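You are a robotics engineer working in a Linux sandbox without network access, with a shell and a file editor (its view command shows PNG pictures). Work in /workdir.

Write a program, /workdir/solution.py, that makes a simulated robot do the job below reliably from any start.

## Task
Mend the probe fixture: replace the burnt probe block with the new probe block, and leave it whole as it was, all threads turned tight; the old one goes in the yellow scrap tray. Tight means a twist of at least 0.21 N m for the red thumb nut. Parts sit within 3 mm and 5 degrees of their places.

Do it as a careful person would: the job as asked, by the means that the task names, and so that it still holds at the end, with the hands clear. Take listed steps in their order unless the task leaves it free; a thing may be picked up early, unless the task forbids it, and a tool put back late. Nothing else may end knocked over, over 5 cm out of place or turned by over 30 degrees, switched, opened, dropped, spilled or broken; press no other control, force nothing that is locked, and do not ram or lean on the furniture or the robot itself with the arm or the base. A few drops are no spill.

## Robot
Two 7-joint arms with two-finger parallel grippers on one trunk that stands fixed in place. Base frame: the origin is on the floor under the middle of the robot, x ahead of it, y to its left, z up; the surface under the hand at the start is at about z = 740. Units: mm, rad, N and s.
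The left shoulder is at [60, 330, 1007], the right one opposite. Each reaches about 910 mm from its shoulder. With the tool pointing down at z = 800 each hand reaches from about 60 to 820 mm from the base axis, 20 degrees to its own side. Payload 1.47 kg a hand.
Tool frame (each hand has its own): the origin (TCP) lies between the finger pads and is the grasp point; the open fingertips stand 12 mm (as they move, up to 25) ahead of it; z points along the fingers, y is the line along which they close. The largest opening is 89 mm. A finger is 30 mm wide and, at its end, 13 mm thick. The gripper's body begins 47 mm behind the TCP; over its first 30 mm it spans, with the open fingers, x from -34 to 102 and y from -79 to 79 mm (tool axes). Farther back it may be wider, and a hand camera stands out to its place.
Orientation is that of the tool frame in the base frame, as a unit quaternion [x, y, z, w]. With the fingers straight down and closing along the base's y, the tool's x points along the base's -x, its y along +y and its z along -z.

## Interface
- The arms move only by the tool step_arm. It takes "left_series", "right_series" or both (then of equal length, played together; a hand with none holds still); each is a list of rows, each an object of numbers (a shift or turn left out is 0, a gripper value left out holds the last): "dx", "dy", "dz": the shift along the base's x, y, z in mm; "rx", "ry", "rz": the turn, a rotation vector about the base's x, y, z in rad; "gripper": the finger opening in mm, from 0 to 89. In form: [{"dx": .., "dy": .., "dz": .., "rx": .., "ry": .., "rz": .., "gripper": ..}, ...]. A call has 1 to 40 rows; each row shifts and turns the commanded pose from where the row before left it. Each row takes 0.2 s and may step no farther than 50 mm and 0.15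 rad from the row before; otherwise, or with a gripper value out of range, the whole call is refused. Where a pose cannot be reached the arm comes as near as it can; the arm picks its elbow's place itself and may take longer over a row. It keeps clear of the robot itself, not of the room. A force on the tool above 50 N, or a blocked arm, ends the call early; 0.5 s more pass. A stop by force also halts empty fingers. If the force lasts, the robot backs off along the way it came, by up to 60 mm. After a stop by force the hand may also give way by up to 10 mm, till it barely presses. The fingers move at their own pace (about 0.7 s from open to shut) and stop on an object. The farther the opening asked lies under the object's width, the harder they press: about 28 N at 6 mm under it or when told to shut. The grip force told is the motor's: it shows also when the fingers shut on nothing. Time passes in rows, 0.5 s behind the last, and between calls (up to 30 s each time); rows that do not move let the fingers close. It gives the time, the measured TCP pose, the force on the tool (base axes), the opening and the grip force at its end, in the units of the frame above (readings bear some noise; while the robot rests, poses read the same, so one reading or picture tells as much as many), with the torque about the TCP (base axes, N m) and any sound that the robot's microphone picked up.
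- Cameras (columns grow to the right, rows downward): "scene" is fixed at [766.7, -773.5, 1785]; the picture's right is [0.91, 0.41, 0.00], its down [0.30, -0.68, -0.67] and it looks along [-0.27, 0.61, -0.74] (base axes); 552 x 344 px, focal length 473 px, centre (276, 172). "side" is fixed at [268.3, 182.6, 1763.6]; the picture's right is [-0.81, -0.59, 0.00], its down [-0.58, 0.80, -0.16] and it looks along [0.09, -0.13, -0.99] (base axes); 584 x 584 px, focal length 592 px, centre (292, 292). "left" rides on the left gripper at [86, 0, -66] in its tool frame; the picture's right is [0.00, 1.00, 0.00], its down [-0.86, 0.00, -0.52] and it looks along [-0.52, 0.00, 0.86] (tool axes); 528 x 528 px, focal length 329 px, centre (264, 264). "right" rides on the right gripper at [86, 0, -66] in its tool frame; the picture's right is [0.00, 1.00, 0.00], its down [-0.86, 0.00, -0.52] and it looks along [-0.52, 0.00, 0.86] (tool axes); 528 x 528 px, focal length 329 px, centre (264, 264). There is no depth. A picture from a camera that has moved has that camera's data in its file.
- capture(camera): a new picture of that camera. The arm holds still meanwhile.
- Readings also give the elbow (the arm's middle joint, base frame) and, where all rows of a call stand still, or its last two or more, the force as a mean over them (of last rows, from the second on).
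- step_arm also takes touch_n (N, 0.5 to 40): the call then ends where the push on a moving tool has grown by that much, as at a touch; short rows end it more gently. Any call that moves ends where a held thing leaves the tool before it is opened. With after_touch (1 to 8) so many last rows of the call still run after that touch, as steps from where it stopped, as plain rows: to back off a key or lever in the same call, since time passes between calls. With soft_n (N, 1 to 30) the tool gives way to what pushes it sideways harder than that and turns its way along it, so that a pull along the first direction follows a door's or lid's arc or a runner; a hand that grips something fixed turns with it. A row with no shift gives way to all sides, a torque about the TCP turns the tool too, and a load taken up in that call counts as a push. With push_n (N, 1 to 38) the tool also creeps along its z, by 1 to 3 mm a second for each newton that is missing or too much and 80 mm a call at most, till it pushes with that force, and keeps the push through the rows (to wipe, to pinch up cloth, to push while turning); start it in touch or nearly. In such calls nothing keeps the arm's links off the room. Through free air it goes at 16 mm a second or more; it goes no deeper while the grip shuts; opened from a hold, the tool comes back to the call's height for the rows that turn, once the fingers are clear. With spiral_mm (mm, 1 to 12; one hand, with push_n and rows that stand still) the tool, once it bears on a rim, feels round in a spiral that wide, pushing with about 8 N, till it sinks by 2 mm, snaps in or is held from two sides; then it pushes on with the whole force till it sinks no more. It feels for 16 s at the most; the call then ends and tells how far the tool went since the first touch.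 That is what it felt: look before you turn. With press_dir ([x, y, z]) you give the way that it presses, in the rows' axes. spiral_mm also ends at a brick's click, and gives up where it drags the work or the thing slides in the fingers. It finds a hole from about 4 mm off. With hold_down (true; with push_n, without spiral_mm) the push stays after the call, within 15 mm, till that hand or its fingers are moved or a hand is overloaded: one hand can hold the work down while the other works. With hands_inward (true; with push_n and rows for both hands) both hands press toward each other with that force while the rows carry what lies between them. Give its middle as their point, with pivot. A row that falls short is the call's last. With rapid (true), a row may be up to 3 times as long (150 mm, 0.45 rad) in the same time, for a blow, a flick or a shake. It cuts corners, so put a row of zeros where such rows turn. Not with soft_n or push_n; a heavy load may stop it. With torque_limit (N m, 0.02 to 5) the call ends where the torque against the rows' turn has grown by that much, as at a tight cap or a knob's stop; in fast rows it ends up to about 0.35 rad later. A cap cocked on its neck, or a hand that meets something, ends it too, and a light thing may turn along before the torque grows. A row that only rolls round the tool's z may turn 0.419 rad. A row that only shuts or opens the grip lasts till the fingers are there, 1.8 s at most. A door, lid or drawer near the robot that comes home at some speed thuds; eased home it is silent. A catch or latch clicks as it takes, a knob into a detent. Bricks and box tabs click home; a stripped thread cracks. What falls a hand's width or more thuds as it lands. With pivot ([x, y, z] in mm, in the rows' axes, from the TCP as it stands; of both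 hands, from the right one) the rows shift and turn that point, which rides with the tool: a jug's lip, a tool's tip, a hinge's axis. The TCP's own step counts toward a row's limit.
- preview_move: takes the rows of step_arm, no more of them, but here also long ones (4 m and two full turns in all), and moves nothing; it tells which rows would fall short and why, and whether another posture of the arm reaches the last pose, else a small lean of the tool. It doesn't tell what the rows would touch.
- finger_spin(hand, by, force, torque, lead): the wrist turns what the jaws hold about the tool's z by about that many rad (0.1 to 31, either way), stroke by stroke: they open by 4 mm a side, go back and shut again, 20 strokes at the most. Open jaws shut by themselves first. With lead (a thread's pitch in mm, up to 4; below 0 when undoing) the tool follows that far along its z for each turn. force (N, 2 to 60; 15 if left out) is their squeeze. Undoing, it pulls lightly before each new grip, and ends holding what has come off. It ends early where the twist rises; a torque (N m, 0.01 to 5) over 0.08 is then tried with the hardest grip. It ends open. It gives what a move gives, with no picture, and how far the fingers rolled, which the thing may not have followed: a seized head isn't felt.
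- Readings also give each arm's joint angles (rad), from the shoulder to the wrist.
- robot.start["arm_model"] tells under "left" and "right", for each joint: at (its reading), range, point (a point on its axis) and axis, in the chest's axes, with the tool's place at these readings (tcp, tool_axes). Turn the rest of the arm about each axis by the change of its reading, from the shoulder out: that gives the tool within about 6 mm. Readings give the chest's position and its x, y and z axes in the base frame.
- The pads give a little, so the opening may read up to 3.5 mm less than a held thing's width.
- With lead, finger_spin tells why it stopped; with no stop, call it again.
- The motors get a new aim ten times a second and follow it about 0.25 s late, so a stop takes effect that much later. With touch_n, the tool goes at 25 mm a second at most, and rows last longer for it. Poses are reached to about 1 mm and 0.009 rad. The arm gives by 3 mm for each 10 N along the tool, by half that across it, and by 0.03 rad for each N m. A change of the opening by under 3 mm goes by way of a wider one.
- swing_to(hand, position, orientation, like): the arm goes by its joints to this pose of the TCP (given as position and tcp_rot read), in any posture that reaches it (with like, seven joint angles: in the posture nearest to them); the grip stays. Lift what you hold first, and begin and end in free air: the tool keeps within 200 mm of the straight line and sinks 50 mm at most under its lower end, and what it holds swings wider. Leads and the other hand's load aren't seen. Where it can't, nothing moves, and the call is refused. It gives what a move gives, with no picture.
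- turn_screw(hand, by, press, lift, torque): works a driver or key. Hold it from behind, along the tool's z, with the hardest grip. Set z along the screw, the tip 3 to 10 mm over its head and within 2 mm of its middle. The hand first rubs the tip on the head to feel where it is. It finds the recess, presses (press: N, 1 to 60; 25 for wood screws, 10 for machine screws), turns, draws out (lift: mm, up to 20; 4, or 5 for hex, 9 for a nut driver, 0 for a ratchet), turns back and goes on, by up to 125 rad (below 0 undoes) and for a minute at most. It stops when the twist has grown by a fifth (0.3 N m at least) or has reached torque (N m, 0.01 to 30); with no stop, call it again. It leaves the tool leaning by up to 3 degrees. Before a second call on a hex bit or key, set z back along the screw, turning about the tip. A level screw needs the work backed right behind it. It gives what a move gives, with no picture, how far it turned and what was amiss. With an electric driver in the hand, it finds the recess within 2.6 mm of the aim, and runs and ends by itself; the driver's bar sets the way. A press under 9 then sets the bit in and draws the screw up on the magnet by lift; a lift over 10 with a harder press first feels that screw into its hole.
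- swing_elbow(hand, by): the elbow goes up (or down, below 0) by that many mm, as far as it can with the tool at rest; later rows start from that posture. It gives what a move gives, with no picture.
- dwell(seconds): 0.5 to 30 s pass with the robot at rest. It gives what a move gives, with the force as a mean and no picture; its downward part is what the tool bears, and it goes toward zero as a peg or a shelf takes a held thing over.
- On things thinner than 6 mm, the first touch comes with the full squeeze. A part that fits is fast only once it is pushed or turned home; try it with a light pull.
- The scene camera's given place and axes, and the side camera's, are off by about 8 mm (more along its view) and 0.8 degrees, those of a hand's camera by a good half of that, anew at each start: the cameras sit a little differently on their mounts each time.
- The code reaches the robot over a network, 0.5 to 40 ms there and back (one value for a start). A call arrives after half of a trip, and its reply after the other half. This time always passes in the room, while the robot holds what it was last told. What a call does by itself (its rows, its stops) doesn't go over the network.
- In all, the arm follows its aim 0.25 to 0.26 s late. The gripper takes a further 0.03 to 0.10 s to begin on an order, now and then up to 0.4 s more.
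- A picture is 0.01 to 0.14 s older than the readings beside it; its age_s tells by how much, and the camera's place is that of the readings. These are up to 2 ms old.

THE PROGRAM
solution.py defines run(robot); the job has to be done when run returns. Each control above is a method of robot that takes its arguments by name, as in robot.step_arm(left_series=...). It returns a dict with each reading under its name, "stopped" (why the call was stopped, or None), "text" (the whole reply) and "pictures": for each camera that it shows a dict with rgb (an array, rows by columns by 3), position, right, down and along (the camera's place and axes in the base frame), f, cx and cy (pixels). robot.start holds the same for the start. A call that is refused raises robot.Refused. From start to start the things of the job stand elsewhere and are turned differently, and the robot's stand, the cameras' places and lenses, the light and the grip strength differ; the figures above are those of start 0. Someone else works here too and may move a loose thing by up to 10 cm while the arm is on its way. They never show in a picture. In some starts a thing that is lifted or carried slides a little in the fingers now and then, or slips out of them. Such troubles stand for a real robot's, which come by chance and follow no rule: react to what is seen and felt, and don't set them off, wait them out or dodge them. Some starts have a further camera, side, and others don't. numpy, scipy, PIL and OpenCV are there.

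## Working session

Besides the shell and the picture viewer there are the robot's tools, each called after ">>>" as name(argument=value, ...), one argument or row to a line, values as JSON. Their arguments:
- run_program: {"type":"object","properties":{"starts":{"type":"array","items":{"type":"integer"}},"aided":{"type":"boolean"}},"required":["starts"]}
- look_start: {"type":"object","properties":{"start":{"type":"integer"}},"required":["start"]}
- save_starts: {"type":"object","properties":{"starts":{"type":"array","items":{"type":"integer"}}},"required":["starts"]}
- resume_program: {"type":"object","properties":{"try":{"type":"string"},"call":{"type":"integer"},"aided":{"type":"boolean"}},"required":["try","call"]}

Start 0 reads:
time_s: 0.0
left_position: [406.0, 222.0, 1055.1]
left_tcp_rot: [0.0, 1.0, 0.0, 0.0]
left_ft_force: [-0.1, 0.0, -1.2]
left_moment: [-0.02, -0.01, -0.02]
left_opening: 89.1
left_gripper_force: 0.1
left_joint angles: [0.646, -0.415, -0.279, 2.175, -0.113, 1.368, -2.73]
left_elbow: [11.0, 385.0, 1295.8]
right_position: [359.7, -155.1, 1119.0]
right_tcp_rot: [0.0, 1.0, 0.0, 0.0]
right_ft_force: [0.3, -0.5, -0.3]
right_moment: [0.02, 0.0, 0.02]
right_opening: 88.7
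right_gripper_force: 0.0
right_joint angles: [1.119, -0.483, -0.429, 2.012, -0.195, 1.574, -2.409]
right_elbow: [37.9, -423.7, 1290.8]
chest position: [0.1, -0.2, 1007.0]
chest axes: [[1.0, 0.0, 0.0], [0.0, 1.0, 0.0], [0.0, 0.0, 1.0]]
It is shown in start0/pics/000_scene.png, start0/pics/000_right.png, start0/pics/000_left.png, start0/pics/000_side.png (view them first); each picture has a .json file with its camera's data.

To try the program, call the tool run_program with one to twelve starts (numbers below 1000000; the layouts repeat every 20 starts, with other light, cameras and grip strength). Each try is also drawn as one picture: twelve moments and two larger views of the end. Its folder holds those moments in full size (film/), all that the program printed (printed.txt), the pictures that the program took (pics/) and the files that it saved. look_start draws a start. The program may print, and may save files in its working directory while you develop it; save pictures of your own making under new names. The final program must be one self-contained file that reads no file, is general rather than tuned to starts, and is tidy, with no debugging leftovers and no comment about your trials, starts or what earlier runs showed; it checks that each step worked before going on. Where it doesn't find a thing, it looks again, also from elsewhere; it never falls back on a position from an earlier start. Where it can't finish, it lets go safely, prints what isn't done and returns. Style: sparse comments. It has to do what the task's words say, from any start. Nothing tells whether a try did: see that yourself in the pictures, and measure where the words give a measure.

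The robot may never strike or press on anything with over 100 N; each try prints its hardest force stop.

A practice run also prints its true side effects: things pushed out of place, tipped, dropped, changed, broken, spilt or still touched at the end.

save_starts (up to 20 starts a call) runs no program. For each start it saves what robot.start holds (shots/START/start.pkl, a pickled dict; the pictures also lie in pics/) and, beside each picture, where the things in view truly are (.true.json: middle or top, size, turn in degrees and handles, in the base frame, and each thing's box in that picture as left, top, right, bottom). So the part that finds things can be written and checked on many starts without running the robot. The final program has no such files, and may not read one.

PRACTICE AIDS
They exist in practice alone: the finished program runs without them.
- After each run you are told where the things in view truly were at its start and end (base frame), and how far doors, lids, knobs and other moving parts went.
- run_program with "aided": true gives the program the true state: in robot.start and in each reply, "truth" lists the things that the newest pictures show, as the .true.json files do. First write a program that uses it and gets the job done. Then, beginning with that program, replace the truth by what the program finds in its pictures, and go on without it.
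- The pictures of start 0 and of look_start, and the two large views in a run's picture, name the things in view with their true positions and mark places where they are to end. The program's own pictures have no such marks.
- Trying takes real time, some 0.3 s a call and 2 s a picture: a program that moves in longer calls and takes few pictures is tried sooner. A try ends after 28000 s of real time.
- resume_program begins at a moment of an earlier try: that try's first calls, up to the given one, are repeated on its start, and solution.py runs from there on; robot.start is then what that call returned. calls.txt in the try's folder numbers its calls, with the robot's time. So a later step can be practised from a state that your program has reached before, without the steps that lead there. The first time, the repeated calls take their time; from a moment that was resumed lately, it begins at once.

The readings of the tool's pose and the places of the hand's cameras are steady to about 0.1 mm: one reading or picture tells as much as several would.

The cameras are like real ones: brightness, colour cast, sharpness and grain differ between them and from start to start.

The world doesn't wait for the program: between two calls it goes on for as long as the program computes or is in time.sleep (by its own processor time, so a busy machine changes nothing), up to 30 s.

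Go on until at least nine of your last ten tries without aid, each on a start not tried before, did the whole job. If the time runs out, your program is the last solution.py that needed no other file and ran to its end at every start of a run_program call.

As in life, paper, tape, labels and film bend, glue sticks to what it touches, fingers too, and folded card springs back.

```bash
cd /workdir; ls -laR . | head -60; for f in start0/pics/*.json; do echo $f; cat $f; echo; done; nproc; free -g; python3 -V
```

```text
.:
total 16
drwxr-xr-x  4 agent agent 4096 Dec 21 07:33 .
drwxr-xr-x 22 root  root  4096 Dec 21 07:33 ..
drwxr-xr-x  2 agent agent 4096 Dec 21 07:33 pics
drwxr-xr-x  3 agent agent 4096 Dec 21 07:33 start0

./pics:
total 8
drwxr-xr-x 2 agent agent 4096 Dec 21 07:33 .
drwxr-xr-x 4 agent agent 4096 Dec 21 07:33 ..

./start0:
total 12
drwxr-xr-x 3 agent agent 4096 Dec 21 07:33 .
drwxr-xr-x 4 agent agent 4096 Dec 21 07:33 ..
drwxr-xr-x 2 agent agent 4096 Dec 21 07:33 pics

./start0/pics:
total 1320
drwxr-xr-x 2 agent agent   4096 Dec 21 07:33 .
drwxr-xr-x 3 agent agent   4096 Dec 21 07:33 ..
-rw-r--r-- 1 agent agent    194 Jan  1  1970 000_left.json
-rw-r--r-- 1 agent agent 314316 Jan  1  1970 000_left.png
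-rw-r--r-- 1 agent agent    196 Jan  1  1970 000_right.json
-rw-r--r-- 1 agent agent 335597 Jan  1  1970 000_right.png
-rw-r--r-- 1 agent agent    196 Jan  1  1970 000_scene.json
-rw-r--r-- 1 agent agent 247974 Jan  1  1970 000_scene.png
-rw-r--r-- 1 agent agent    197 Jan  1  1970 000_side.json
-rw-r--r-- 1 agent agent 424379 Jan  1  1970 000_side.png
start0/pics/000_left.json
{"position": [320.0, 222.6, 1121.6], "right": [-0.0006, 1.0, -0.0009], "down": [0.8564, 0.001, 0.5162], "along": [0.5162, -0.0004, -0.8564], "f": 328.8, "cx": 264.0, "cy": 264.0, "age_s": 0.019}
start0/pics/000_right.json
{"position": [273.8, -155.0, 1185.8], "right": [-0.0002, 1.0, -0.0009], "down": [0.8564, 0.0006, 0.5163], "along": [0.5163, -0.0006, -0.8564], "f": 328.8, "cx": 264.0, "cy": 264.0, "age_s": 0.036}
start0/pics/000_scene.json
{"position": [766.7, -773.5, 1785.0], "right": [0.9132, 0.4075, 0.0], "down": [0.3035, -0.6801, -0.6673], "along": [-0.2719, 0.6094, -0.7448], "f": 472.6, "cx": 276.0, "cy": 172.0, "age_s": 0.098}
start0/pics/000_side.json
{"position": [268.3, 182.6, 1763.6], "right": [-0.8084, -0.5887, 0.0], "down": [-0.5813, 0.7983, -0.1575], "along": [0.0927, -0.1273, -0.9875], "f": 592.2, "cx": 292.0, "cy": 292.0, "age_s": 0.089}
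2
               total        used        free      shared  buff/cache   available
Mem:               3           0           3           0           0           3
Swap:              0           0           0
Python 3.13.15
```

View /workdir/start0/pics/000_scene.png

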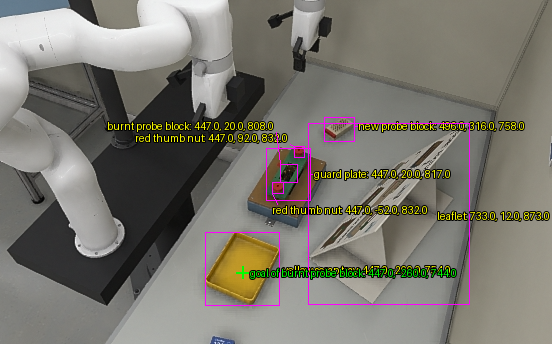

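View /workdir/start0/pics/000_side.png

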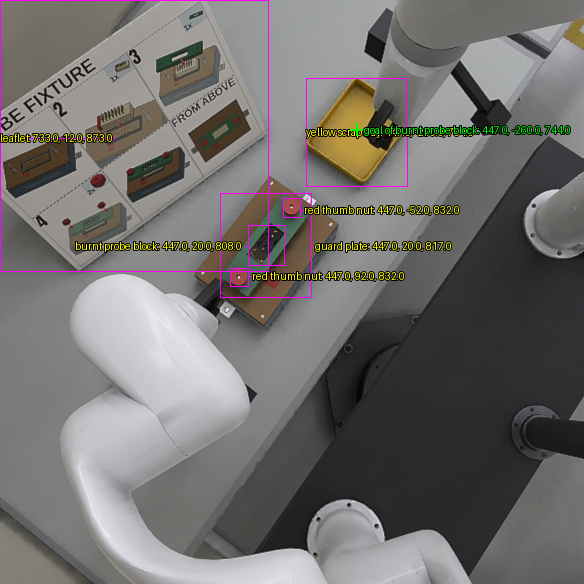

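View /workdir/start0/pics/000_left.png

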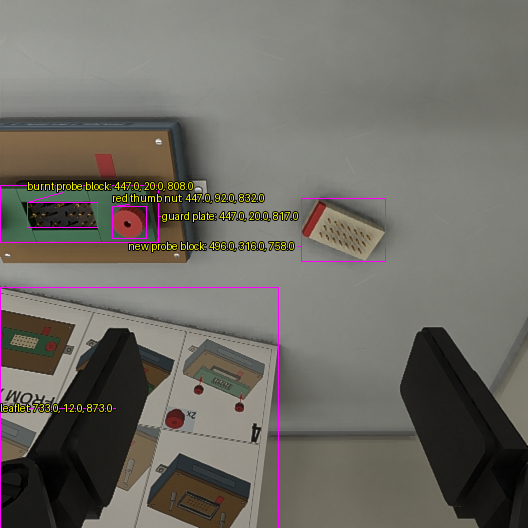

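View /workdir/start0/pics/000_right.png

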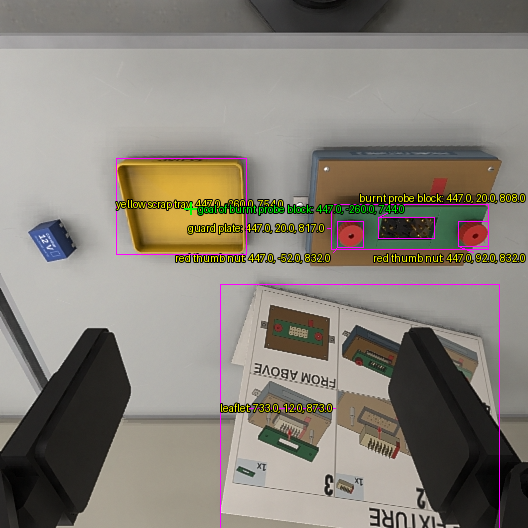

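>>> save_starts(
  starts=[0,1,2,3,4,5,6,7,8,9,10,11,12,13,14,15,16,17,18,19],
)

```text
shots/0: start.pkl, pics/000_scene.true.json, pics/000_right.true.json, pics/000_left.true.json, pics/000_side.true.json
shots/1: start.pkl, pics/000_scene.true.json, pics/000_right.true.json, pics/000_left.true.json, pics/000_side.true.json
shots/2: start.pkl, pics/000_scene.true.json, pics/000_right.true.json, pics/000_left.true.json, pics/000_side.true.json
shots/3: start.pkl, pics/000_scene.true.json, pics/000_right.true.json, pics/000_left.true.json, pics/000_side.true.json
shots/4: start.pkl, pics/000_scene.true.json, pics/000_right.true.json, pics/000_left.true.json, pics/000_side.true.json
shots/5: start.pkl, pics/000_scene.true.json, pics/000_right.true.json, pics/000_left.true.json, pics/000_side.true.json
shots/6: start.pkl, pics/000_scene.true.json, pics/000_right.true.json, pics/000_left.true.json, pics/000_side.true.json
shots/7: start.pkl, pics/000_scene.true.json, pics/000_right.true.json, pics/000_left.true.json, pics/000_side.true.json
shots/8: start.pkl, pics/000_scene.true.json, pics/000_right.true.json, pics/000_left.true.json, pics/000_side.true.json
shots/9: start.pkl, pics/000_scene.true.json, pics/000_right.true.json, pics/000_left.true.json, pics/000_side.true.json
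shots/10: start.pkl, pics/000_scene.true.json, pics/000_right.true.json, pics/000_left.true.json, pics/000_side.true.json
shots/11: start.pkl, pics/000_scene.true.json, pics/000_right.true.json, pics/000_left.true.json, pics/000_side.true.json
shots/12: start.pkl, pics/000_scene.true.json, pics/000_right.true.json, pics/000_left.true.json, pics/000_side.true.json
shots/13: start.pkl, pics/000_scene.true.json, pics/000_right.true.json, pics/000_left.true.json, pics/000_side.true.json
shots/14: start.pkl, pics/000_scene.true.json, pics/000_right.true.json, pics/000_left.true.json, pics/000_side.true.json
shots/15: start.pkl, pics/000_scene.true.json, pics/000_right.true.json, pics/000_left.true.json, pics/000_side.true.json
shots/16: start.pkl, pics/000_scene.true.json, pics/000_right.true.json, pics/000_left.true.json, pics/000_side.true.json
shots/17: start.pkl, pics/000_scene.true.json, pics/000_right.true.json, pics/000_left.true.json, pics/000_side.true.json
shots/18: start.pkl, pics/000_scene.true.json, pics/000_right.true.json, pics/000_left.true.json, pics/000_side.true.json
shots/19: start.pkl, pics/000_scene.true.json, pics/000_right.true.json, pics/000_left.true.json, pics/000_side.true.json
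```

```bash
cd /workdir; ls shots/0 shots/0/pics; cat shots/0/pics/000_scene.true.json; echo; python3 -c "
import pickle
d=pickle.load(open('shots/0/start.pkl','rb'))
for k,v in d.items():
    if k=='pictures':
        for c,p in v.items(): print(c,{a:(b if a!='rgb' else b.shape) for a,b in p.items()})
    else: print(k,repr(v))
"; pip list 2>/dev/null
```

```text
shots/0:
pics
start.pkl

shots/0/pics:
000_left.json
000_left.png
000_left.true.json
000_right.json
000_right.png
000_right.true.json
000_scene.json
000_scene.png
000_scene.true.json
000_side.json
000_side.png
000_side.true.json
{"time_s": 0.0, "things": [{"name": "new probe block", "centre": [496.0, 316.0, 758.0], "size": [90.0, 44.0, 36.0], "yaw": 66.0, "tilt": 0, "foot_top_z": [740.0, 775.0], "box": [324, 117, 354, 141]}, {"name": "guard plate", "centre": [447.0, 20.0, 817.0], "size": [176.0, 56.0, 10.0], "yaw": -90.0, "tilt": 0, "foot_top_z": [812.0, 822.0], "box": [266, 148, 310, 200]}, {"name": "red thumb nut", "centre": [447.0, 92.0, 832.0], "size": [28.0, 28.0, 19.0], "yaw": -90.0, "tilt": 0, "foot_top_z": [822.0, 841.0], "box": [294, 146, 304, 157]}, {"name": "red thumb nut", "centre": [447.0, -52.0, 832.0], "size": [28.0, 28.0, 19.0], "yaw": -90.0, "tilt": 0, "foot_top_z": [822.0, 841.0], "box": [272, 182, 283, 193]}, {"name": "burnt probe block", "centre": [447.0, 20.0, 808.0], "size": [90.0, 44.0, 36.0], "yaw": -90.0, "tilt": 0, "foot_top_z": [790.0, 825.0], "box": [280, 164, 297, 182]}, {"name": "scrap tray", "top": [447.0, -260.0, 744.0], "size": [154.0, 124.0], "yaw": -90.0}, {"name": "yellow scrap tray", "centre": [447.0, -260.0, 754.0], "size": [160.0, 130.0, 28.0], "yaw": -90.0, "tilt": 0, "foot_top_z": [740.0, 768.0], "box": [205, 232, 279, 305]}, {"name": "leaflet", "centre": [733.0, 12.0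, 873.0], "size": [420.0, 193.0, 265.0], "yaw": -106.0, "tilt": 0, "foot_top_z": [740.0, 1005.0], "box": [308, 123, 469, 304]}]}
stopped None
text 'time_s: 0.0\nleft_position: [406.0, 222.0, 1055.1]\nleft_tcp_rot: [0.0, 1.0, 0.0, 0.0]\nleft_ft_force: [-0.1, 0.0, -1.2]\nleft_moment: [-0.02, -0.01, -0.02]\nleft_opening: 89.1\nleft_gripper_force: 0.1\nleft_joint angles: [0.646, -0.415, -0.279, 2.175, -0.113, 1.368, -2.73]\nleft_elbow: [11.0, 385.0, 1295.8]\nright_position: [359.7, -155.1, 1119.0]\nright_tcp_rot: [0.0, 1.0, 0.0, 0.0]\nright_ft_force: [0.3, -0.5, -0.3]\nright_moment: [0.02, 0.0, 0.02]\nright_opening: 88.7\nright_gripper_force: 0.0\nright_joint angles: [1.119, -0.483, -0.429, 2.012, -0.195, 1.574, -2.409]\nright_elbow: [37.9, -423.7, 1290.8]\nchest position: [0.1, -0.2, 1007.0]\nchest axes: [[1.0, 0.0, 0.0], [0.0, 1.0, 0.0], [0.0, 0.0, 1.0]]'
time_s 0.0
left_position [406.0, 222.0, 1055.1]
left_tcp_rot [0.0, 1.0, 0.0, 0.0]
left_ft_force [-0.1, 0.0, -1.2]
left_moment [-0.02, -0.01, -0.02]
left_opening 89.1
left_gripper_force 0.1
left_joint angles [0.646, -0.415, -0.279, 2.175, -0.113, 1.368, -2.73]
left_elbow [11.0, 385.0, 1295.8]
right_position [359.7, -155.1, 1119.0]
right_tcp_rot [0.0, 1.0, 0.0, 0.0]
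right_ft_force [0.3, -0.5, -0.3]
right_moment [0.02, 0.0, 0.02]
right_opening 88.7
right_gripper_force 0.0
right_joint angles [1.119, -0.483, -0.429, 2.012, -0.195, 1.574, -2.409]
right_elbow [37.9, -423.7, 1290.8]
chest position [0.1, -0.2, 1007.0]
chest axes [[1.0, 0.0, 0.0], [0.0, 1.0, 0.0], [0.0, 0.0, 1.0]]
scene {'position': array([ 766.7, -773.5, 1785. ]), 'right': array([0.9132, 0.4075, 0.    ]), 'down': array([ 0.3035, -0.6801, -0.6673]), 'along': array([-0.2719,  0.6094, -0.7448]), 'f': 472.6, 'cx': 276.0, 'cy': 172.0, 'age_s': 0.098, 'rgb': (344, 552, 3)}
right {'position': array([ 273.8, -155. , 1185.8]), 'right': array([-2.e-04,  1.e+00, -9.e-04]), 'down': array([8.564e-01, 6.000e-04, 5.163e-01]), 'along': array([ 5.163e-01, -6.000e-04, -8.564e-01]), 'f': 328.8, 'cx': 264.0, 'cy': 264.0, 'age_s': 0.036, 'rgb': (528, 528, 3)}
left {'position': array([ 320. ,  222.6, 1121.6]), 'right': array([-6.e-04,  1.e+00, -9.e-04]), 'down': array([0.8564, 0.001 , 0.5162]), 'along': array([ 5.162e-01, -4.000e-04, -8.564e-01]), 'f': 328.8, 'cx': 264.0, 'cy': 264.0, 'age_s': 0.019, 'rgb': (528, 528, 3)}
side {'position': array([ 268.3,  182.6, 1763.6]), 'right': array([-0.8084, -0.5887,  0.    ]), 'down': array([-0.5813,  0.7983, -0.1575]), 'along': array([ 0.0927, -0.1273, -0.9875]), 'f': 592.2, 'cx': 292.0, 'cy': 292.0, 'age_s': 0.089, 'rgb': (584, 584, 3)}
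arm_model {'left': {'at': [0.6456, -0.41521, -0.27943, 2.1752, -0.1138, 1.36834, -2.72987], 'range': [[-3.05433, 3.05433], [-2.02458, 2.05949], [-3.05433, 3.05433], [-0.05236, 3.15905], [-3.05433, 3.05433], [-1.65806, 3.10669], [-3.05433, 3.05433]], 'point': [[60.0, 330.0, 0.0], [60.0, 330.0, 0.0], [-34.4, 401.1, 268.1], [11.2, 384.9, 288.5], [336.4, 252.5, 295.0], [336.4, 252.5, 295.0], [406.0, 222.1, 198.0]], 'axis': [[0.0, 0.0, -1.0], [0.6017, 0.7988, 0.0], [0.3222, -0.2427, -0.915], [0.3767, 0.9196, -0.1113], [-0.8977, 0.392, 0.201], [0.4002, 0.9164, 0.0], [0.0, 0.0, 1.0]], 'slides': [False, False, False, False, False, False, False], 'tcp': [406.0, 222.1, 48.2], 'tool_axes': [[-1.0, 0.0, 0.0], [0.0, 1.0, 0.0], [0.0, 0.0, -1.0]]}, 'right': {'at': [1.11963, -0.48346, -0.42987, 2.01289, -0.19513, 1.57376, -2.40803], 'range': [[-3.05433, 3.05433], [-2.02458, 2.05949], [-3.05433, 3.05433], [-0.05236, 3.15905], [-3.05433, 3.05433], [-1.65806, 3.10669], [-3.05433, 3.05433]], 'point': [[60.0, -330.0, 0.0], [60.0, -330.0, 0.0], [0.6, -452.6, 259.4], [38.7, -424.1, 281.6], [303.0, -206.1, 358.7], [303.0, -206.1, 358.7], [359.5, -155.2, 261.7]], 'axis': [[0.0, 0.0, 1.0], [-0.8999, 0.4361, 0.0], [-0.2027, -0.4183, 0.8854], [-0.6572, 0.7284, 0.1937], [0.7429, 0.6694, 0.0031], [-0.6694, 0.7429, -0.0002], [0.0002, 0.0, -1.0]], 'slides': [False, False, False, False, False, False, False], 'tcp': [359.6, -155.2, 111.9], 'tool_axes': [[-1.0, 0.0002, -0.0002], [0.0002, 1.0, 0.0], [0.0002, 0.0, -1.0]]}}
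```

```bash
cd /workdir; mkdir -p my; cat > tools_sum.py <<'E'
import pickle,json,glob
from PIL import Image
import numpy as np
for s in range(20):
    d=pickle.load(open(f'shots/{s}/start.pkl','rb'))
    T={}
    for f in glob.glob(f'shots/{s}/pics/*.true.json'):
        for t in json.load(open(f))['things']:
            T[(t['name'],tuple(t.get('centre',t.get('top'))))]=t
    print('---',s,list(d['pictures']),d['left_position'],d['right_position'],d['left_tcp_rot'],d['chest position'], [ (c,p['f'],p['rgb'].shape) for c,p in d['pictures'].items()])
    for k in sorted(T):
        t=T[k]; print('   ',k,t['size'],t['yaw'],t.get('foot_top_z'))
E
python3 tools_sum.py
```

```text
--- 0 ['scene', 'right', 'left', 'side'] [406.0, 222.0, 1055.1] [359.7, -155.1, 1119.0] [0.0, 1.0, 0.0, 0.0] [0.1, -0.2, 1007.0] [('scene', 472.6, (344, 552, 3)), ('right', 328.8, (528, 528, 3)), ('left', 328.8, (528, 528, 3)), ('side', 592.2, (584, 584, 3))]
    ('burnt probe block', (447.0, 20.0, 808.0)) [90.0, 44.0, 36.0] -90.0 [790.0, 825.0]
    ('guard plate', (447.0, 20.0, 817.0)) [176.0, 56.0, 10.0] -90.0 [812.0, 822.0]
    ('leaflet', (733.0, 12.0, 873.0)) [420.0, 193.0, 265.0] -106.0 [740.0, 1005.0]
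    ('new probe block', (496.0, 316.0, 758.0)) [90.0, 44.0, 36.0] 66.0 [740.0, 775.0]
    ('red thumb nut', (447.0, -52.0, 832.0)) [28.0, 28.0, 19.0] -90.0 [822.0, 841.0]
    ('red thumb nut', (447.0, 92.0, 832.0)) [28.0, 28.0, 19.0] -90.0 [822.0, 841.0]
    ('scrap tray', (447.0, -260.0, 744.0)) [154.0, 124.0] -90.0 None
    ('yellow scrap tray', (447.0, -260.0, 754.0)) [160.0, 130.0, 28.0] -90.0 [740.0, 768.0]
--- 1 ['scene', 'right', 'left', 'side'] [368.4, 132.7, 1094.4] [438.9, -147.1, 1052.4] [0.0, 1.0, 0.0, 0.0] [-0.0, 0.1, 1007.1] [('scene', 399.2, (344, 552, 3)), ('right', 328.8, (528, 528, 3)), ('left', 328.8, (528, 528, 3)), ('side', 802.3, (584, 584, 3))]
    ('burnt probe block', (547.0, 20.0, 808.0)) [90.0, 44.0, 36.0] -90.0 [790.0, 825.0]
    ('guard plate', (547.0, 20.0, 817.0)) [176.0, 56.0, 10.0] -90.0 [812.0, 822.0]
    ('new probe block', (643.0, 246.0, 758.0)) [90.0, 44.0, 36.0] -133.0 [740.0, 775.0]
    ('red thumb nut', (547.0, -52.0, 832.0)) [28.0, 28.0, 19.0] -90.0 [822.0, 841.0]
    ('red thumb nut', (547.0, 92.0, 832.0)) [28.0, 28.0, 19.0] -90.0 [822.0, 841.0]
    ('scrap tray', (547.0, -260.0, 744.0)) [154.0, 124.0] -90.0 None
    ('yellow scrap tray', (547.0, -260.0, 754.0)) [160.0, 130.0, 28.0] -90.0 [740.0, 768.0]
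--- 2 ['scene', 'right', 'left', 'side'] [415.3, 204.0, 1052.6] [356.9, -160.9, 1126.3] [0.0, 1.0, 0.0, 0.0] [0.1, -0.0, 1007.0] [('scene', 472.6, (344, 552, 3)), ('right', 328.8, (528, 528, 3)), ('left', 328.8, (528, 528, 3)), ('side', 802.3, (584, 584, 3))]
    ('burnt probe block', (547.0, 20.0, 808.0)) [90.0, 44.0, 36.0] -90.0 [790.0, 825.0]
    ('guard plate', (547.0, 20.0, 817.0)) [176.0, 56.0, 10.0] -90.0 [812.0, 822.0]
    ('new probe block', (475.0, 231.0, 758.0)) [90.0, 44.0, 36.0] 127.0 [740.0, 775.0]
    ('red thumb nut', (547.0, -52.0, 832.0)) [28.0, 28.0, 19.0] -90.0 [822.0, 841.0]
    ('red thumb nut', (547.0, 92.0, 832.0)) [28.0, 28.0, 19.0] -90.0 [822.0, 841.0]
    ('scrap tray', (547.0, -260.0, 744.0)) [154.0, 124.0] -90.0 None
    ('yellow scrap tray', (547.0, -260.0, 754.0)) [160.0, 130.0, 28.0] -90.0 [740.0, 768.0]
--- 3 ['scene', 'right', 'left', 'side'] [421.9, 190.2, 1021.6] [352.2, -171.7, 1124.5] [0.0, 1.0, 0.0, 0.0] [-0.1, -0.1, 1006.9] [('scene', 452.1, (344, 552, 3)), ('right', 328.8, (528, 528, 3)), ('left', 328.8, (528, 528, 3)), ('side', 802.3, (584, 584, 3))]
    ('burnt probe block', (397.0, 20.0, 808.0)) [90.0, 44.0, 36.0] -90.0 [790.0, 825.0]
    ('guard plate', (397.0, 20.0, 817.0)) [176.0, 56.0, 10.0] -90.0 [812.0, 822.0]
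    ('leaflet', (739.0, 28.0, 873.0)) [420.0, 193.0, 265.0] -92.0 [740.0, 1005.0]
    ('new probe block', (517.0, 221.0, 758.0)) [90.0, 44.0, 36.0] 176.0 [740.0, 775.0]
    ('red thumb nut', (397.0, -52.0, 832.0)) [28.0, 28.0, 19.0] -90.0 [822.0, 841.0]
    ('red thumb nut', (397.0, 92.0, 832.0)) [28.0, 28.0, 19.0] -90.0 [822.0, 841.0]
    ('scrap tray', (397.0, -260.0, 744.0)) [154.0, 124.0] -90.0 None
    ('yellow scrap tray', (397.0, -260.0, 754.0)) [160.0, 130.0, 28.0] -90.0 [740.0, 768.0]
--- 4 ['scene', 'right', 'left', 'side'] [423.1, 187.2, 1040.1] [432.2, -165.7, 1029.8] [-0.001, 1.0, 0.0, 0.0] [-0.1, 0.1, 1007.0] [('scene', 374.0, (344, 552, 3)), ('right', 328.8, (528, 528, 3)), ('left', 328.8, (528, 528, 3)), ('side', 802.3, (584, 584, 3))]
    ('blue power relay', (597.0, -460.0, 755.0)) [32.0, 50.0, 30.0] -78.0 [740.0, 770.0]
    ('burnt probe block', (547.0, 20.0, 808.0)) [90.0, 44.0, 36.0] -90.0 [790.0, 825.0]
    ('guard plate', (547.0, 20.0, 817.0)) [176.0, 56.0, 10.0] -90.0 [812.0, 822.0]
    ('new probe block', (686.0, 257.0, 758.0)) [90.0, 44.0, 36.0] -89.0 [740.0, 775.0]
    ('red thumb nut', (547.0, -52.0, 832.0)) [28.0, 28.0, 19.0] -90.0 [822.0, 841.0]
    ('red thumb nut', (547.0, 92.0, 832.0)) [28.0, 28.0, 19.0] -90.0 [822.0, 841.0]
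    ('scrap tray', (547.0, -260.0, 744.0)) [154.0, 124.0] -90.0 None
    ('yellow scrap tray', (547.0, -260.0, 754.0)) [160.0, 130.0, 28.0] -90.0 [740.0, 768.0]
--- 5 ['scene', 'right', 'left', 'side'] [445.3, 126.0, 1032.6] [439.5, -307.6, 1033.4] [0.0, 1.0, 0.0, 0.0] [-0.1, 0.1, 1007.1] [('scene', 472.6, (344, 552, 3)), ('right', 328.8, (528, 528, 3)), ('left', 328.8, (528, 528, 3)), ('side', 802.3, (584, 584, 3))]
    ('blue power relay', (447.0, -560.0, 755.0)) [32.0, 50.0, 30.0] -78.0 [740.0, 770.0]
    ('burnt probe block', (397.0, -80.0, 808.0)) [90.0, 44.0, 36.0] -90.0 [790.0, 825.0]
    ('guard plate', (397.0, -80.0, 817.0)) [176.0, 56.0, 10.0] -90.0 [812.0, 822.0]
    ('leaflet', (697.0, -20.0, 873.0)) [420.0, 193.0, 265.0] -99.0 [740.0, 1005.0]
    ('new probe block', (491.0, 237.0, 758.0)) [90.0, 44.0, 36.0] -159.0 [740.0, 775.0]
    ('red thumb nut', (397.0, -152.0, 832.0)) [28.0, 28.0, 19.0] -90.0 [822.0, 841.0]
    ('red thumb nut', (397.0, -8.0, 832.0)) [28.0, 28.0, 19.0] -90.0 [822.0, 841.0]
    ('scrap tray', (397.0, -360.0, 744.0)) [154.0, 124.0] -90.0 None
    ('yellow scrap tray', (397.0, -360.0, 754.0)) [160.0, 130.0, 28.0] -90.0 [740.0, 768.0]
--- 6 ['scene', 'right', 'left', 'side'] [438.2, 148.5, 1044.1] [450.1, -240.4, 1096.9] [0.0, 1.0, 0.0, 0.0] [-0.1, -0.0, 1006.8] [('scene', 394.1, (344, 552, 3)), ('right', 328.8, (528, 528, 3)), ('left', 328.8, (528, 528, 3)), ('side', 730.1, (584, 584, 3))]
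    ('blue power relay', (497.0, -460.0, 755.0)) [32.0, 50.0, 30.0] -78.0 [740.0, 770.0]
    ('burnt probe block', (447.0, 20.0, 808.0)) [90.0, 44.0, 36.0] -90.0 [790.0, 825.0]
    ('guard plate', (447.0, 20.0, 817.0)) [176.0, 56.0, 10.0] -90.0 [812.0, 822.0]
    ('leaflet', (769.0, -27.0, 873.0)) [420.0, 193.0, 265.0] -92.0 [740.0, 1005.0]
    ('new probe block', (596.0, -6.0, 758.0)) [90.0, 44.0, 36.0] 141.0 [740.0, 775.0]
    ('red thumb nut', (447.0, -52.0, 832.0)) [28.0, 28.0, 19.0] -90.0 [822.0, 841.0]
    ('red thumb nut', (447.0, 92.0, 832.0)) [28.0, 28.0, 19.0] -90.0 [822.0, 841.0]
    ('scrap tray', (447.0, -260.0, 744.0)) [154.0, 124.0] -90.0 None
    ('yellow scrap tray', (447.0, -260.0, 754.0)) [160.0, 130.0, 28.0] -90.0 [740.0, 768.0]
--- 7 ['scene', 'right', 'left', 'side'] [461.2, 40.0, 997.1] [386.4, -254.3, 1109.9] [-0.001, 1.0, 0.0, 0.0] [-0.1, 0.1, 1007.1] [('scene', 374.0, (344, 552, 3)), ('right', 328.8, (528, 528, 3)), ('left', 328.8, (528, 528, 3)), ('side', 802.3, (584, 584, 3))]
    ('burnt probe block', (397.0, -80.0, 808.0)) [90.0, 44.0, 36.0] -90.0 [790.0, 825.0]
    ('guard plate', (397.0, -80.0, 817.0)) [176.0, 56.0, 10.0] -90.0 [812.0, 822.0]
    ('leaflet', (727.0, -105.0, 873.0)) [420.0, 193.0, 265.0] -93.0 [740.0, 1005.0]
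    ('new probe block', (522.0, 127.0, 758.0)) [90.0, 44.0, 36.0] 121.0 [740.0, 775.0]
    ('red thumb nut', (397.0, -152.0, 832.0)) [28.0, 28.0, 19.0] -90.0 [822.0, 841.0]
    ('red thumb nut', (397.0, -8.0, 832.0)) [28.0, 28.0, 19.0] -90.0 [822.0, 841.0]
    ('scrap tray', (397.0, -360.0, 744.0)) [154.0, 124.0] -90.0 None
    ('yellow scrap tray', (397.0, -360.0, 754.0)) [160.0, 130.0, 28.0] -90.0 [740.0, 768.0]
--- 8 ['scene', 'right', 'left', 'side'] [361.6, 150.0, 1083.8] [440.2, -143.0, 1042.6] [0.0, 1.0, 0.0, 0.0] [0.1, 0.0, 1007.0] [('scene', 374.9, (344, 552, 3)), ('right', 328.8, (528, 528, 3)), ('left', 328.8, (528, 528, 3)), ('side', 791.3, (584, 584, 3))]
    ('blue power relay', (497.0, -460.0, 755.0)) [32.0, 50.0, 30.0] -78.0 [740.0, 770.0]
    ('burnt probe block', (447.0, 20.0, 808.0)) [90.0, 44.0, 36.0] -90.0 [790.0, 825.0]
    ('guard plate', (447.0, 20.0, 817.0)) [176.0, 56.0, 10.0] -90.0 [812.0, 822.0]
    ('leaflet', (736.0, -21.0, 873.0)) [420.0, 193.0, 265.0] -96.0 [740.0, 1005.0]
    ('new probe block', (390.0, 253.0, 758.0)) [90.0, 44.0, 36.0] 20.0 [740.0, 775.0]
    ('red thumb nut', (447.0, -52.0, 832.0)) [28.0, 28.0, 19.0] -90.0 [822.0, 841.0]
    ('red thumb nut', (447.0, 92.0, 832.0)) [28.0, 28.0, 19.0] -90.0 [822.0, 841.0]
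    ('scrap tray', (447.0, -260.0, 744.0)) [154.0, 124.0] -90.0 None
    ('yellow scrap tray', (447.0, -260.0, 754.0)) [160.0, 130.0, 28.0] -90.0 [740.0, 768.0]
--- 9 ['scene', 'right', 'left', 'side'] [437.2, 151.7, 1045.1] [418.1, -198.6, 1018.5] [0.0, 1.0, 0.0, 0.0] [-0.0, -0.0, 1007.0] [('scene', 396.3, (344, 552, 3)), ('right', 328.8, (528, 528, 3)), ('left', 328.8, (528, 528, 3)), ('side', 756.7, (584, 584, 3))]
    ('blue power relay', (547.0, -510.0, 755.0)) [32.0, 50.0, 30.0] -78.0 [740.0, 770.0]
    ('burnt probe block', (497.0, -30.0, 808.0)) [90.0, 44.0, 36.0] -90.0 [790.0, 825.0]
    ('guard plate', (497.0, -30.0, 817.0)) [176.0, 56.0, 10.0] -90.0 [812.0, 822.0]
    ('new probe block', (627.0, 170.0, 758.0)) [90.0, 44.0, 36.0] 141.0 [740.0, 775.0]
    ('red thumb nut', (497.0, -102.0, 832.0)) [28.0, 28.0, 19.0] -90.0 [822.0, 841.0]
    ('red thumb nut', (497.0, 42.0, 832.0)) [28.0, 28.0, 19.0] -90.0 [822.0, 841.0]
    ('scrap tray', (497.0, -310.0, 744.0)) [154.0, 124.0] -90.0 None
    ('yellow scrap tray', (497.0, -310.0, 754.0)) [160.0, 130.0, 28.0] -90.0 [740.0, 768.0]
--- 10 ['scene', 'right', 'left', 'side'] [436.8, 153.5, 1061.0] [427.3, -177.8, 1075.5] [0.0, 1.0, 0.0, 0.0] [0.0, 0.1, 1006.7] [('scene', 400.8, (344, 552, 3)), ('right', 328.8, (528, 528, 3)), ('left', 328.8, (528, 528, 3)), ('side', 802.3, (584, 584, 3))]
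    ('blue power relay', (447.0, -460.0, 755.0)) [32.0, 50.0, 30.0] -78.0 [740.0, 770.0]
    ('burnt probe block', (397.0, 20.0, 808.0)) [90.0, 44.0, 36.0] -90.0 [790.0, 825.0]
    ('guard plate', (397.0, 20.0, 817.0)) [176.0, 56.0, 10.0] -90.0 [812.0, 822.0]
    ('leaflet', (755.0, 151.0, 873.0)) [420.0, 193.0, 265.0] -82.0 [740.0, 1005.0]
    ('new probe block', (421.0, 242.0, 758.0)) [90.0, 44.0, 36.0] -152.0 [740.0, 775.0]
    ('red thumb nut', (397.0, -52.0, 832.0)) [28.0, 28.0, 19.0] -90.0 [822.0, 841.0]
    ('red thumb nut', (397.0, 92.0, 832.0)) [28.0, 28.0, 19.0] -90.0 [822.0, 841.0]
    ('scrap tray', (397.0, -260.0, 744.0)) [154.0, 124.0] -90.0 None
    ('yellow scrap tray', (397.0, -260.0, 754.0)) [160.0, 130.0, 28.0] -90.0 [740.0, 768.0]
--- 11 ['scene', 'right', 'left', 'side'] [514.2, 350.2, 1037.1] [375.2, -112.7, 1089.5] [0.0, 1.0, 0.0, 0.0] [0.2, 0.3, 1007.2] [('scene', 372.4, (344, 552, 3)), ('right', 328.8, (528, 528, 3)), ('left', 328.8, (528, 528, 3)), ('side', 802.3, (584, 584, 3))]
    ('burnt probe block', (497.0, 70.0, 808.0)) [90.0, 44.0, 36.0] -90.0 [790.0, 825.0]
    ('guard plate', (497.0, 70.0, 817.0)) [176.0, 56.0, 10.0] -90.0 [812.0, 822.0]
    ('new probe block', (717.0, 349.0, 758.0)) [90.0, 44.0, 36.0] 124.0 [740.0, 775.0]
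    ('red thumb nut', (497.0, -2.0, 832.0)) [28.0, 28.0, 19.0] -90.0 [822.0, 841.0]
    ('red thumb nut', (497.0, 142.0, 832.0)) [28.0, 28.0, 19.0] -90.0 [822.0, 841.0]
    ('scrap tray', (497.0, -210.0, 744.0)) [154.0, 124.0] -90.0 None
    ('yellow scrap tray', (497.0, -210.0, 754.0)) [160.0, 130.0, 28.0] -90.0 [740.0, 768.0]
--- 12 ['scene', 'right', 'left', 'side'] [425.3, 181.9, 1023.6] [374.9, -112.9, 1109.3] [-0.001, 1.0, 0.001, 0.002] [0.1, -0.0, 1007.0] [('scene', 472.6, (344, 552, 3)), ('right', 328.8, (528, 528, 3)), ('left', 328.8, (528, 528, 3)), ('side', 670.1, (584, 584, 3))]
    ('burnt probe block', (497.0, 20.0, 808.0)) [90.0, 44.0, 36.0] -90.0 [790.0, 825.0]
    ('guard plate', (497.0, 20.0, 817.0)) [176.0, 56.0, 10.0] -90.0 [812.0, 822.0]
    ('leaflet', (736.0, 129.0, 873.0)) [420.0, 193.0, 265.0] -93.0 [740.0, 1005.0]
    ('new probe block', (535.0, 210.0, 758.0)) [90.0, 44.0, 36.0] 136.0 [740.0, 775.0]
    ('red thumb nut', (497.0, -52.0, 832.0)) [28.0, 28.0, 19.0] -90.0 [822.0, 841.0]
    ('red thumb nut', (497.0, 92.0, 832.0)) [28.0, 28.0, 19.0] -90.0 [822.0, 841.0]
    ('scrap tray', (497.0, -260.0, 744.0)) [154.0, 124.0] -90.0 None
    ('yellow scrap tray', (497.0, -260.0, 754.0)) [160.0, 130.0, 28.0] -90.0 [740.0, 768.0]
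--- 13 ['scene', 'right', 'left', 'side'] [430.7, 169.7, 1070.2] [446.5, -121.9, 1055.7] [0.0, 1.0, 0.0, 0.0] [-0.1, -0.3, 1007.0] [('scene', 383.0, (344, 552, 3)), ('right', 328.8, (528, 528, 3)), ('left', 328.8, (528, 528, 3)), ('side', 719.4, (584, 584, 3))]
    ('burnt probe block', (497.0, 20.0, 808.0)) [90.0, 44.0, 36.0] -90.0 [790.0, 825.0]
    ('guard plate', (497.0, 20.0, 817.0)) [176.0, 56.0, 10.0] -90.0 [812.0, 822.0]
    ('new probe block', (628.0, 349.0, 758.0)) [90.0, 44.0, 36.0] -124.0 [740.0, 775.0]
    ('red thumb nut', (497.0, -52.0, 832.0)) [28.0, 28.0, 19.0] -90.0 [822.0, 841.0]
    ('red thumb nut', (497.0, 92.0, 832.0)) [28.0, 28.0, 19.0] -90.0 [822.0, 841.0]
    ('scrap tray', (497.0, -260.0, 744.0)) [154.0, 124.0] -90.0 None
    ('yellow scrap tray', (497.0, -260.0, 754.0)) [160.0, 130.0, 28.0] -90.0 [740.0, 768.0]
--- 14 ['scene', 'right', 'left', 'side'] [406.6, 220.9, 1082.4] [366.0, -138.9, 1108.5] [0.0, 1.0, 0.0, 0.0] [-0.2, -0.0, 1006.9] [('scene', 472.6, (344, 552, 3)), ('right', 328.8, (528, 528, 3)), ('left', 328.8, (528, 528, 3)), ('side', 622.1, (584, 584, 3))]
    ('burnt probe block', (497.0, 20.0, 808.0)) [90.0, 44.0, 36.0] -90.0 [790.0, 825.0]
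    ('guard plate', (497.0, 20.0, 817.0)) [176.0, 56.0, 10.0] -90.0 [812.0, 822.0]
    ('new probe block', (722.0, 331.0, 758.0)) [90.0, 44.0, 36.0] -87.0 [740.0, 775.0]
    ('red thumb nut', (497.0, -52.0, 832.0)) [28.0, 28.0, 19.0] -90.0 [822.0, 841.0]
    ('red thumb nut', (497.0, 92.0, 832.0)) [28.0, 28.0, 19.0] -90.0 [822.0, 841.0]
    ('scrap tray', (497.0, -260.0, 744.0)) [154.0, 124.0] -90.0 None
    ('yellow scrap tray', (497.0, -260.0, 754.0)) [160.0, 130.0, 28.0] -90.0 [740.0, 768.0]
--- 15 ['scene', 'right', 'left', 'side'] [388.6, 47.6, 1061.2] [389.5, -393.9, 1075.2] [0.0, 1.0, 0.0, 0.0] [0.2, -0.0, 1007.1] [('scene', 453.6, (344, 552, 3)), ('right', 328.8, (528, 528, 3)), ('left', 328.8, (528, 528, 3)), ('side', 802.3, (584, 584, 3))]
    ('blue power relay', (447.0, -610.0, 755.0)) [32.0, 50.0, 30.0] -78.0 [740.0, 770.0]
    ('burnt probe block', (397.0, -130.0, 808.0)) [90.0, 44.0, 36.0] -90.0 [790.0, 825.0]
    ('guard plate', (397.0, -130.0, 817.0)) [176.0, 56.0, 10.0] -90.0 [812.0, 822.0]
    ('leaflet', (645.0, -268.0, 873.0)) [420.0, 193.0, 265.0] -93.0 [740.0, 1005.0]
    ('new probe block', (470.0, 127.0, 758.0)) [90.0, 44.0, 36.0] 16.0 [740.0, 775.0]
    ('red thumb nut', (397.0, -202.0, 832.0)) [28.0, 28.0, 19.0] -90.0 [822.0, 841.0]
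    ('red thumb nut', (397.0, -58.0, 832.0)) [28.0, 28.0, 19.0] -90.0 [822.0, 841.0]
    ('scrap tray', (397.0, -410.0, 744.0)) [154.0, 124.0] -90.0 None
    ('yellow scrap tray', (397.0, -410.0, 754.0)) [160.0, 130.0, 28.0] -90.0 [740.0, 768.0]
--- 16 ['scene', 'right', 'left', 'side'] [423.1, 187.7, 1055.1] [358.2, -158.6, 1098.1] [0.0, 1.0, 0.0, 0.0] [-0.0, -0.0, 1006.9] [('scene', 433.7, (344, 552, 3)), ('right', 328.8, (528, 528, 3)), ('left', 328.8, (528, 528, 3)), ('side', 802.3, (584, 584, 3))]
    ('burnt probe block', (497.0, -30.0, 808.0)) [90.0, 44.0, 36.0] -90.0 [790.0, 825.0]
    ('guard plate', (497.0, -30.0, 817.0)) [176.0, 56.0, 10.0] -90.0 [812.0, 822.0]
    ('new probe block', (496.0, 270.0, 758.0)) [90.0, 44.0, 36.0] -13.0 [740.0, 775.0]
    ('red thumb nut', (497.0, -102.0, 832.0)) [28.0, 28.0, 19.0] -90.0 [822.0, 841.0]
    ('red thumb nut', (497.0, 42.0, 832.0)) [28.0, 28.0, 19.0] -90.0 [822.0, 841.0]
    ('scrap tray', (497.0, -310.0, 744.0)) [154.0, 124.0] -90.0 None
    ('yellow scrap tray', (497.0, -310.0, 754.0)) [160.0, 130.0, 28.0] -90.0 [740.0, 768.0]
--- 17 ['scene', 'right', 'left', 'side'] [447.1, 119.4, 1044.4] [396.4, -239.1, 1079.0] [0.0, 1.0, 0.0, 0.0] [0.1, 0.2, 1007.1] [('scene', 472.6, (344, 552, 3)), ('right', 328.8, (528, 528, 3)), ('left', 328.8, (528, 528, 3)), ('side', 802.3, (584, 584, 3))]
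    ('blue power relay', (447.0, -510.0, 755.0)) [32.0, 50.0, 30.0] -78.0 [740.0, 770.0]
    ('burnt probe block', (397.0, -30.0, 808.0)) [90.0, 44.0, 36.0] -90.0 [790.0, 825.0]
    ('guard plate', (397.0, -30.0, 817.0)) [176.0, 56.0, 10.0] -90.0 [812.0, 822.0]
    ('leaflet', (648.0, -142.0, 873.0)) [420.0, 193.0, 265.0] -72.0 [740.0, 1005.0]
    ('new probe block', (298.0, 199.0, 758.0)) [90.0, 44.0, 36.0] 148.0 [740.0, 775.0]
    ('red thumb nut', (397.0, -102.0, 832.0)) [28.0, 28.0, 19.0] -90.0 [822.0, 841.0]
    ('red thumb nut', (397.0, 42.0, 832.0)) [28.0, 28.0, 19.0] -90.0 [822.0, 841.0]
    ('scrap tray', (397.0, -310.0, 744.0)) [154.0, 124.0] -90.0 None
    ('yellow scrap tray', (397.0, -310.0, 754.0)) [160.0, 130.0, 28.0] -90.0 [740.0, 768.0]
--- 18 ['scene', 'right', 'left', 'side'] [421.3, 192.0, 1026.4] [427.9, -176.7, 1035.1] [0.0, 1.0, 0.0, 0.0] [0.1, -0.0, 1007.2] [('scene', 472.6, (344, 552, 3)), ('right', 328.8, (528, 528, 3)), ('left', 328.8, (528, 528, 3)), ('side', 802.3, (584, 584, 3))]
    ('blue power relay', (497.0, -460.0, 755.0)) [32.0, 50.0, 30.0] -78.0 [740.0, 770.0]
    ('burnt probe block', (447.0, 20.0, 808.0)) [90.0, 44.0, 36.0] -90.0 [790.0, 825.0]
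    ('guard plate', (447.0, 20.0, 817.0)) [176.0, 56.0, 10.0] -90.0 [812.0, 822.0]
    ('new probe block', (581.0, 225.0, 758.0)) [90.0, 44.0, 36.0] 166.0 [740.0, 775.0]
    ('red thumb nut', (447.0, -52.0, 832.0)) [28.0, 28.0, 19.0] -90.0 [822.0, 841.0]
    ('red thumb nut', (447.0, 92.0, 832.0)) [28.0, 28.0, 19.0] -90.0 [822.0, 841.0]
    ('scrap tray', (447.0, -260.0, 744.0)) [154.0, 124.0] -90.0 None
    ('yellow scrap tray', (447.0, -260.0, 754.0)) [160.0, 130.0, 28.0] -90.0 [740.0, 768.0]
--- 19 ['scene', 'right', 'left', 'side'] [354.8, 165.8, 1090.6] [359.2, -156.1, 1108.8] [0.0, 1.0, 0.0, 0.0] [0.1, -0.1, 1006.9] [('scene', 358.5, (344, 552, 3)), ('right', 328.8, (528, 528, 3)), ('left', 328.8, (528, 528, 3)), ('side', 774.5, (584, 584, 3))]
    ('burnt probe block', (397.0, 20.0, 808.0)) [90.0, 44.0, 36.0] -90.0 [790.0, 825.0]
    ('guard plate', (397.0, 20.0, 817.0)) [176.0, 56.0, 10.0] -90.0 [812.0, 822.0]
    ('leaflet', (663.0, -113.0, 873.0)) [420.0, 193.0, 265.0] -93.0 [740.0, 1005.0]
    ('new probe block', (461.0, 370.0, 758.0)) [90.0, 44.0, 36.0] -93.0 [740.0, 775.0]
    ('red thumb nut', (397.0, -52.0, 832.0)) [28.0, 28.0, 19.0] -90.0 [822.0, 841.0]
    ('red thumb nut', (397.0, 92.0, 832.0)) [28.0, 28.0, 19.0] -90.0 [822.0, 841.0]
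    ('scrap tray', (397.0, -260.0, 744.0)) [154.0, 124.0] -90.0 None
    ('yellow scrap tray', (397.0, -260.0, 754.0)) [160.0, 130.0, 28.0] -90.0 [740.0, 768.0]
```

```bash
cd /workdir; cat > tools_mont.py <<'E'
import pickle,sys
from PIL import Image, ImageDraw
import numpy as np
def mont(cam,starts,cols,scale,out):
    ims=[]
    for s in starts:
        d=pickle.load(open(f'shots/{s}/start.pkl','rb'))
        im=Image.fromarray(d['pictures'][cam]['rgb'])
        im=im.resize((int(im.width*scale),int(im.height*scale)),Image.LANCZOS)
        ImageDraw.Draw(im).text((3,3),str(s),fill=(255,0,255))
        ims.append(im)
    w,h=ims[0].size
    M=Image.new('RGB',(w*cols,h*((len(ims)+cols-1)//cols)))
    for i,im in enumerate(ims): M.paste(im,((i%cols)*w,(i//cols)*h))
    M.save(out)
mont('scene',range(12),3,1,'my/scene_a.png')
mont('scene',range(12,20),3,1,'my/scene_b.png')
mont('left',range(20),5,0.65,'my/left_a.png')
mont('right',range(20),5,0.65,'my/right_a.png')
E
python3 tools_mont.py
```

```text
(no output)
```

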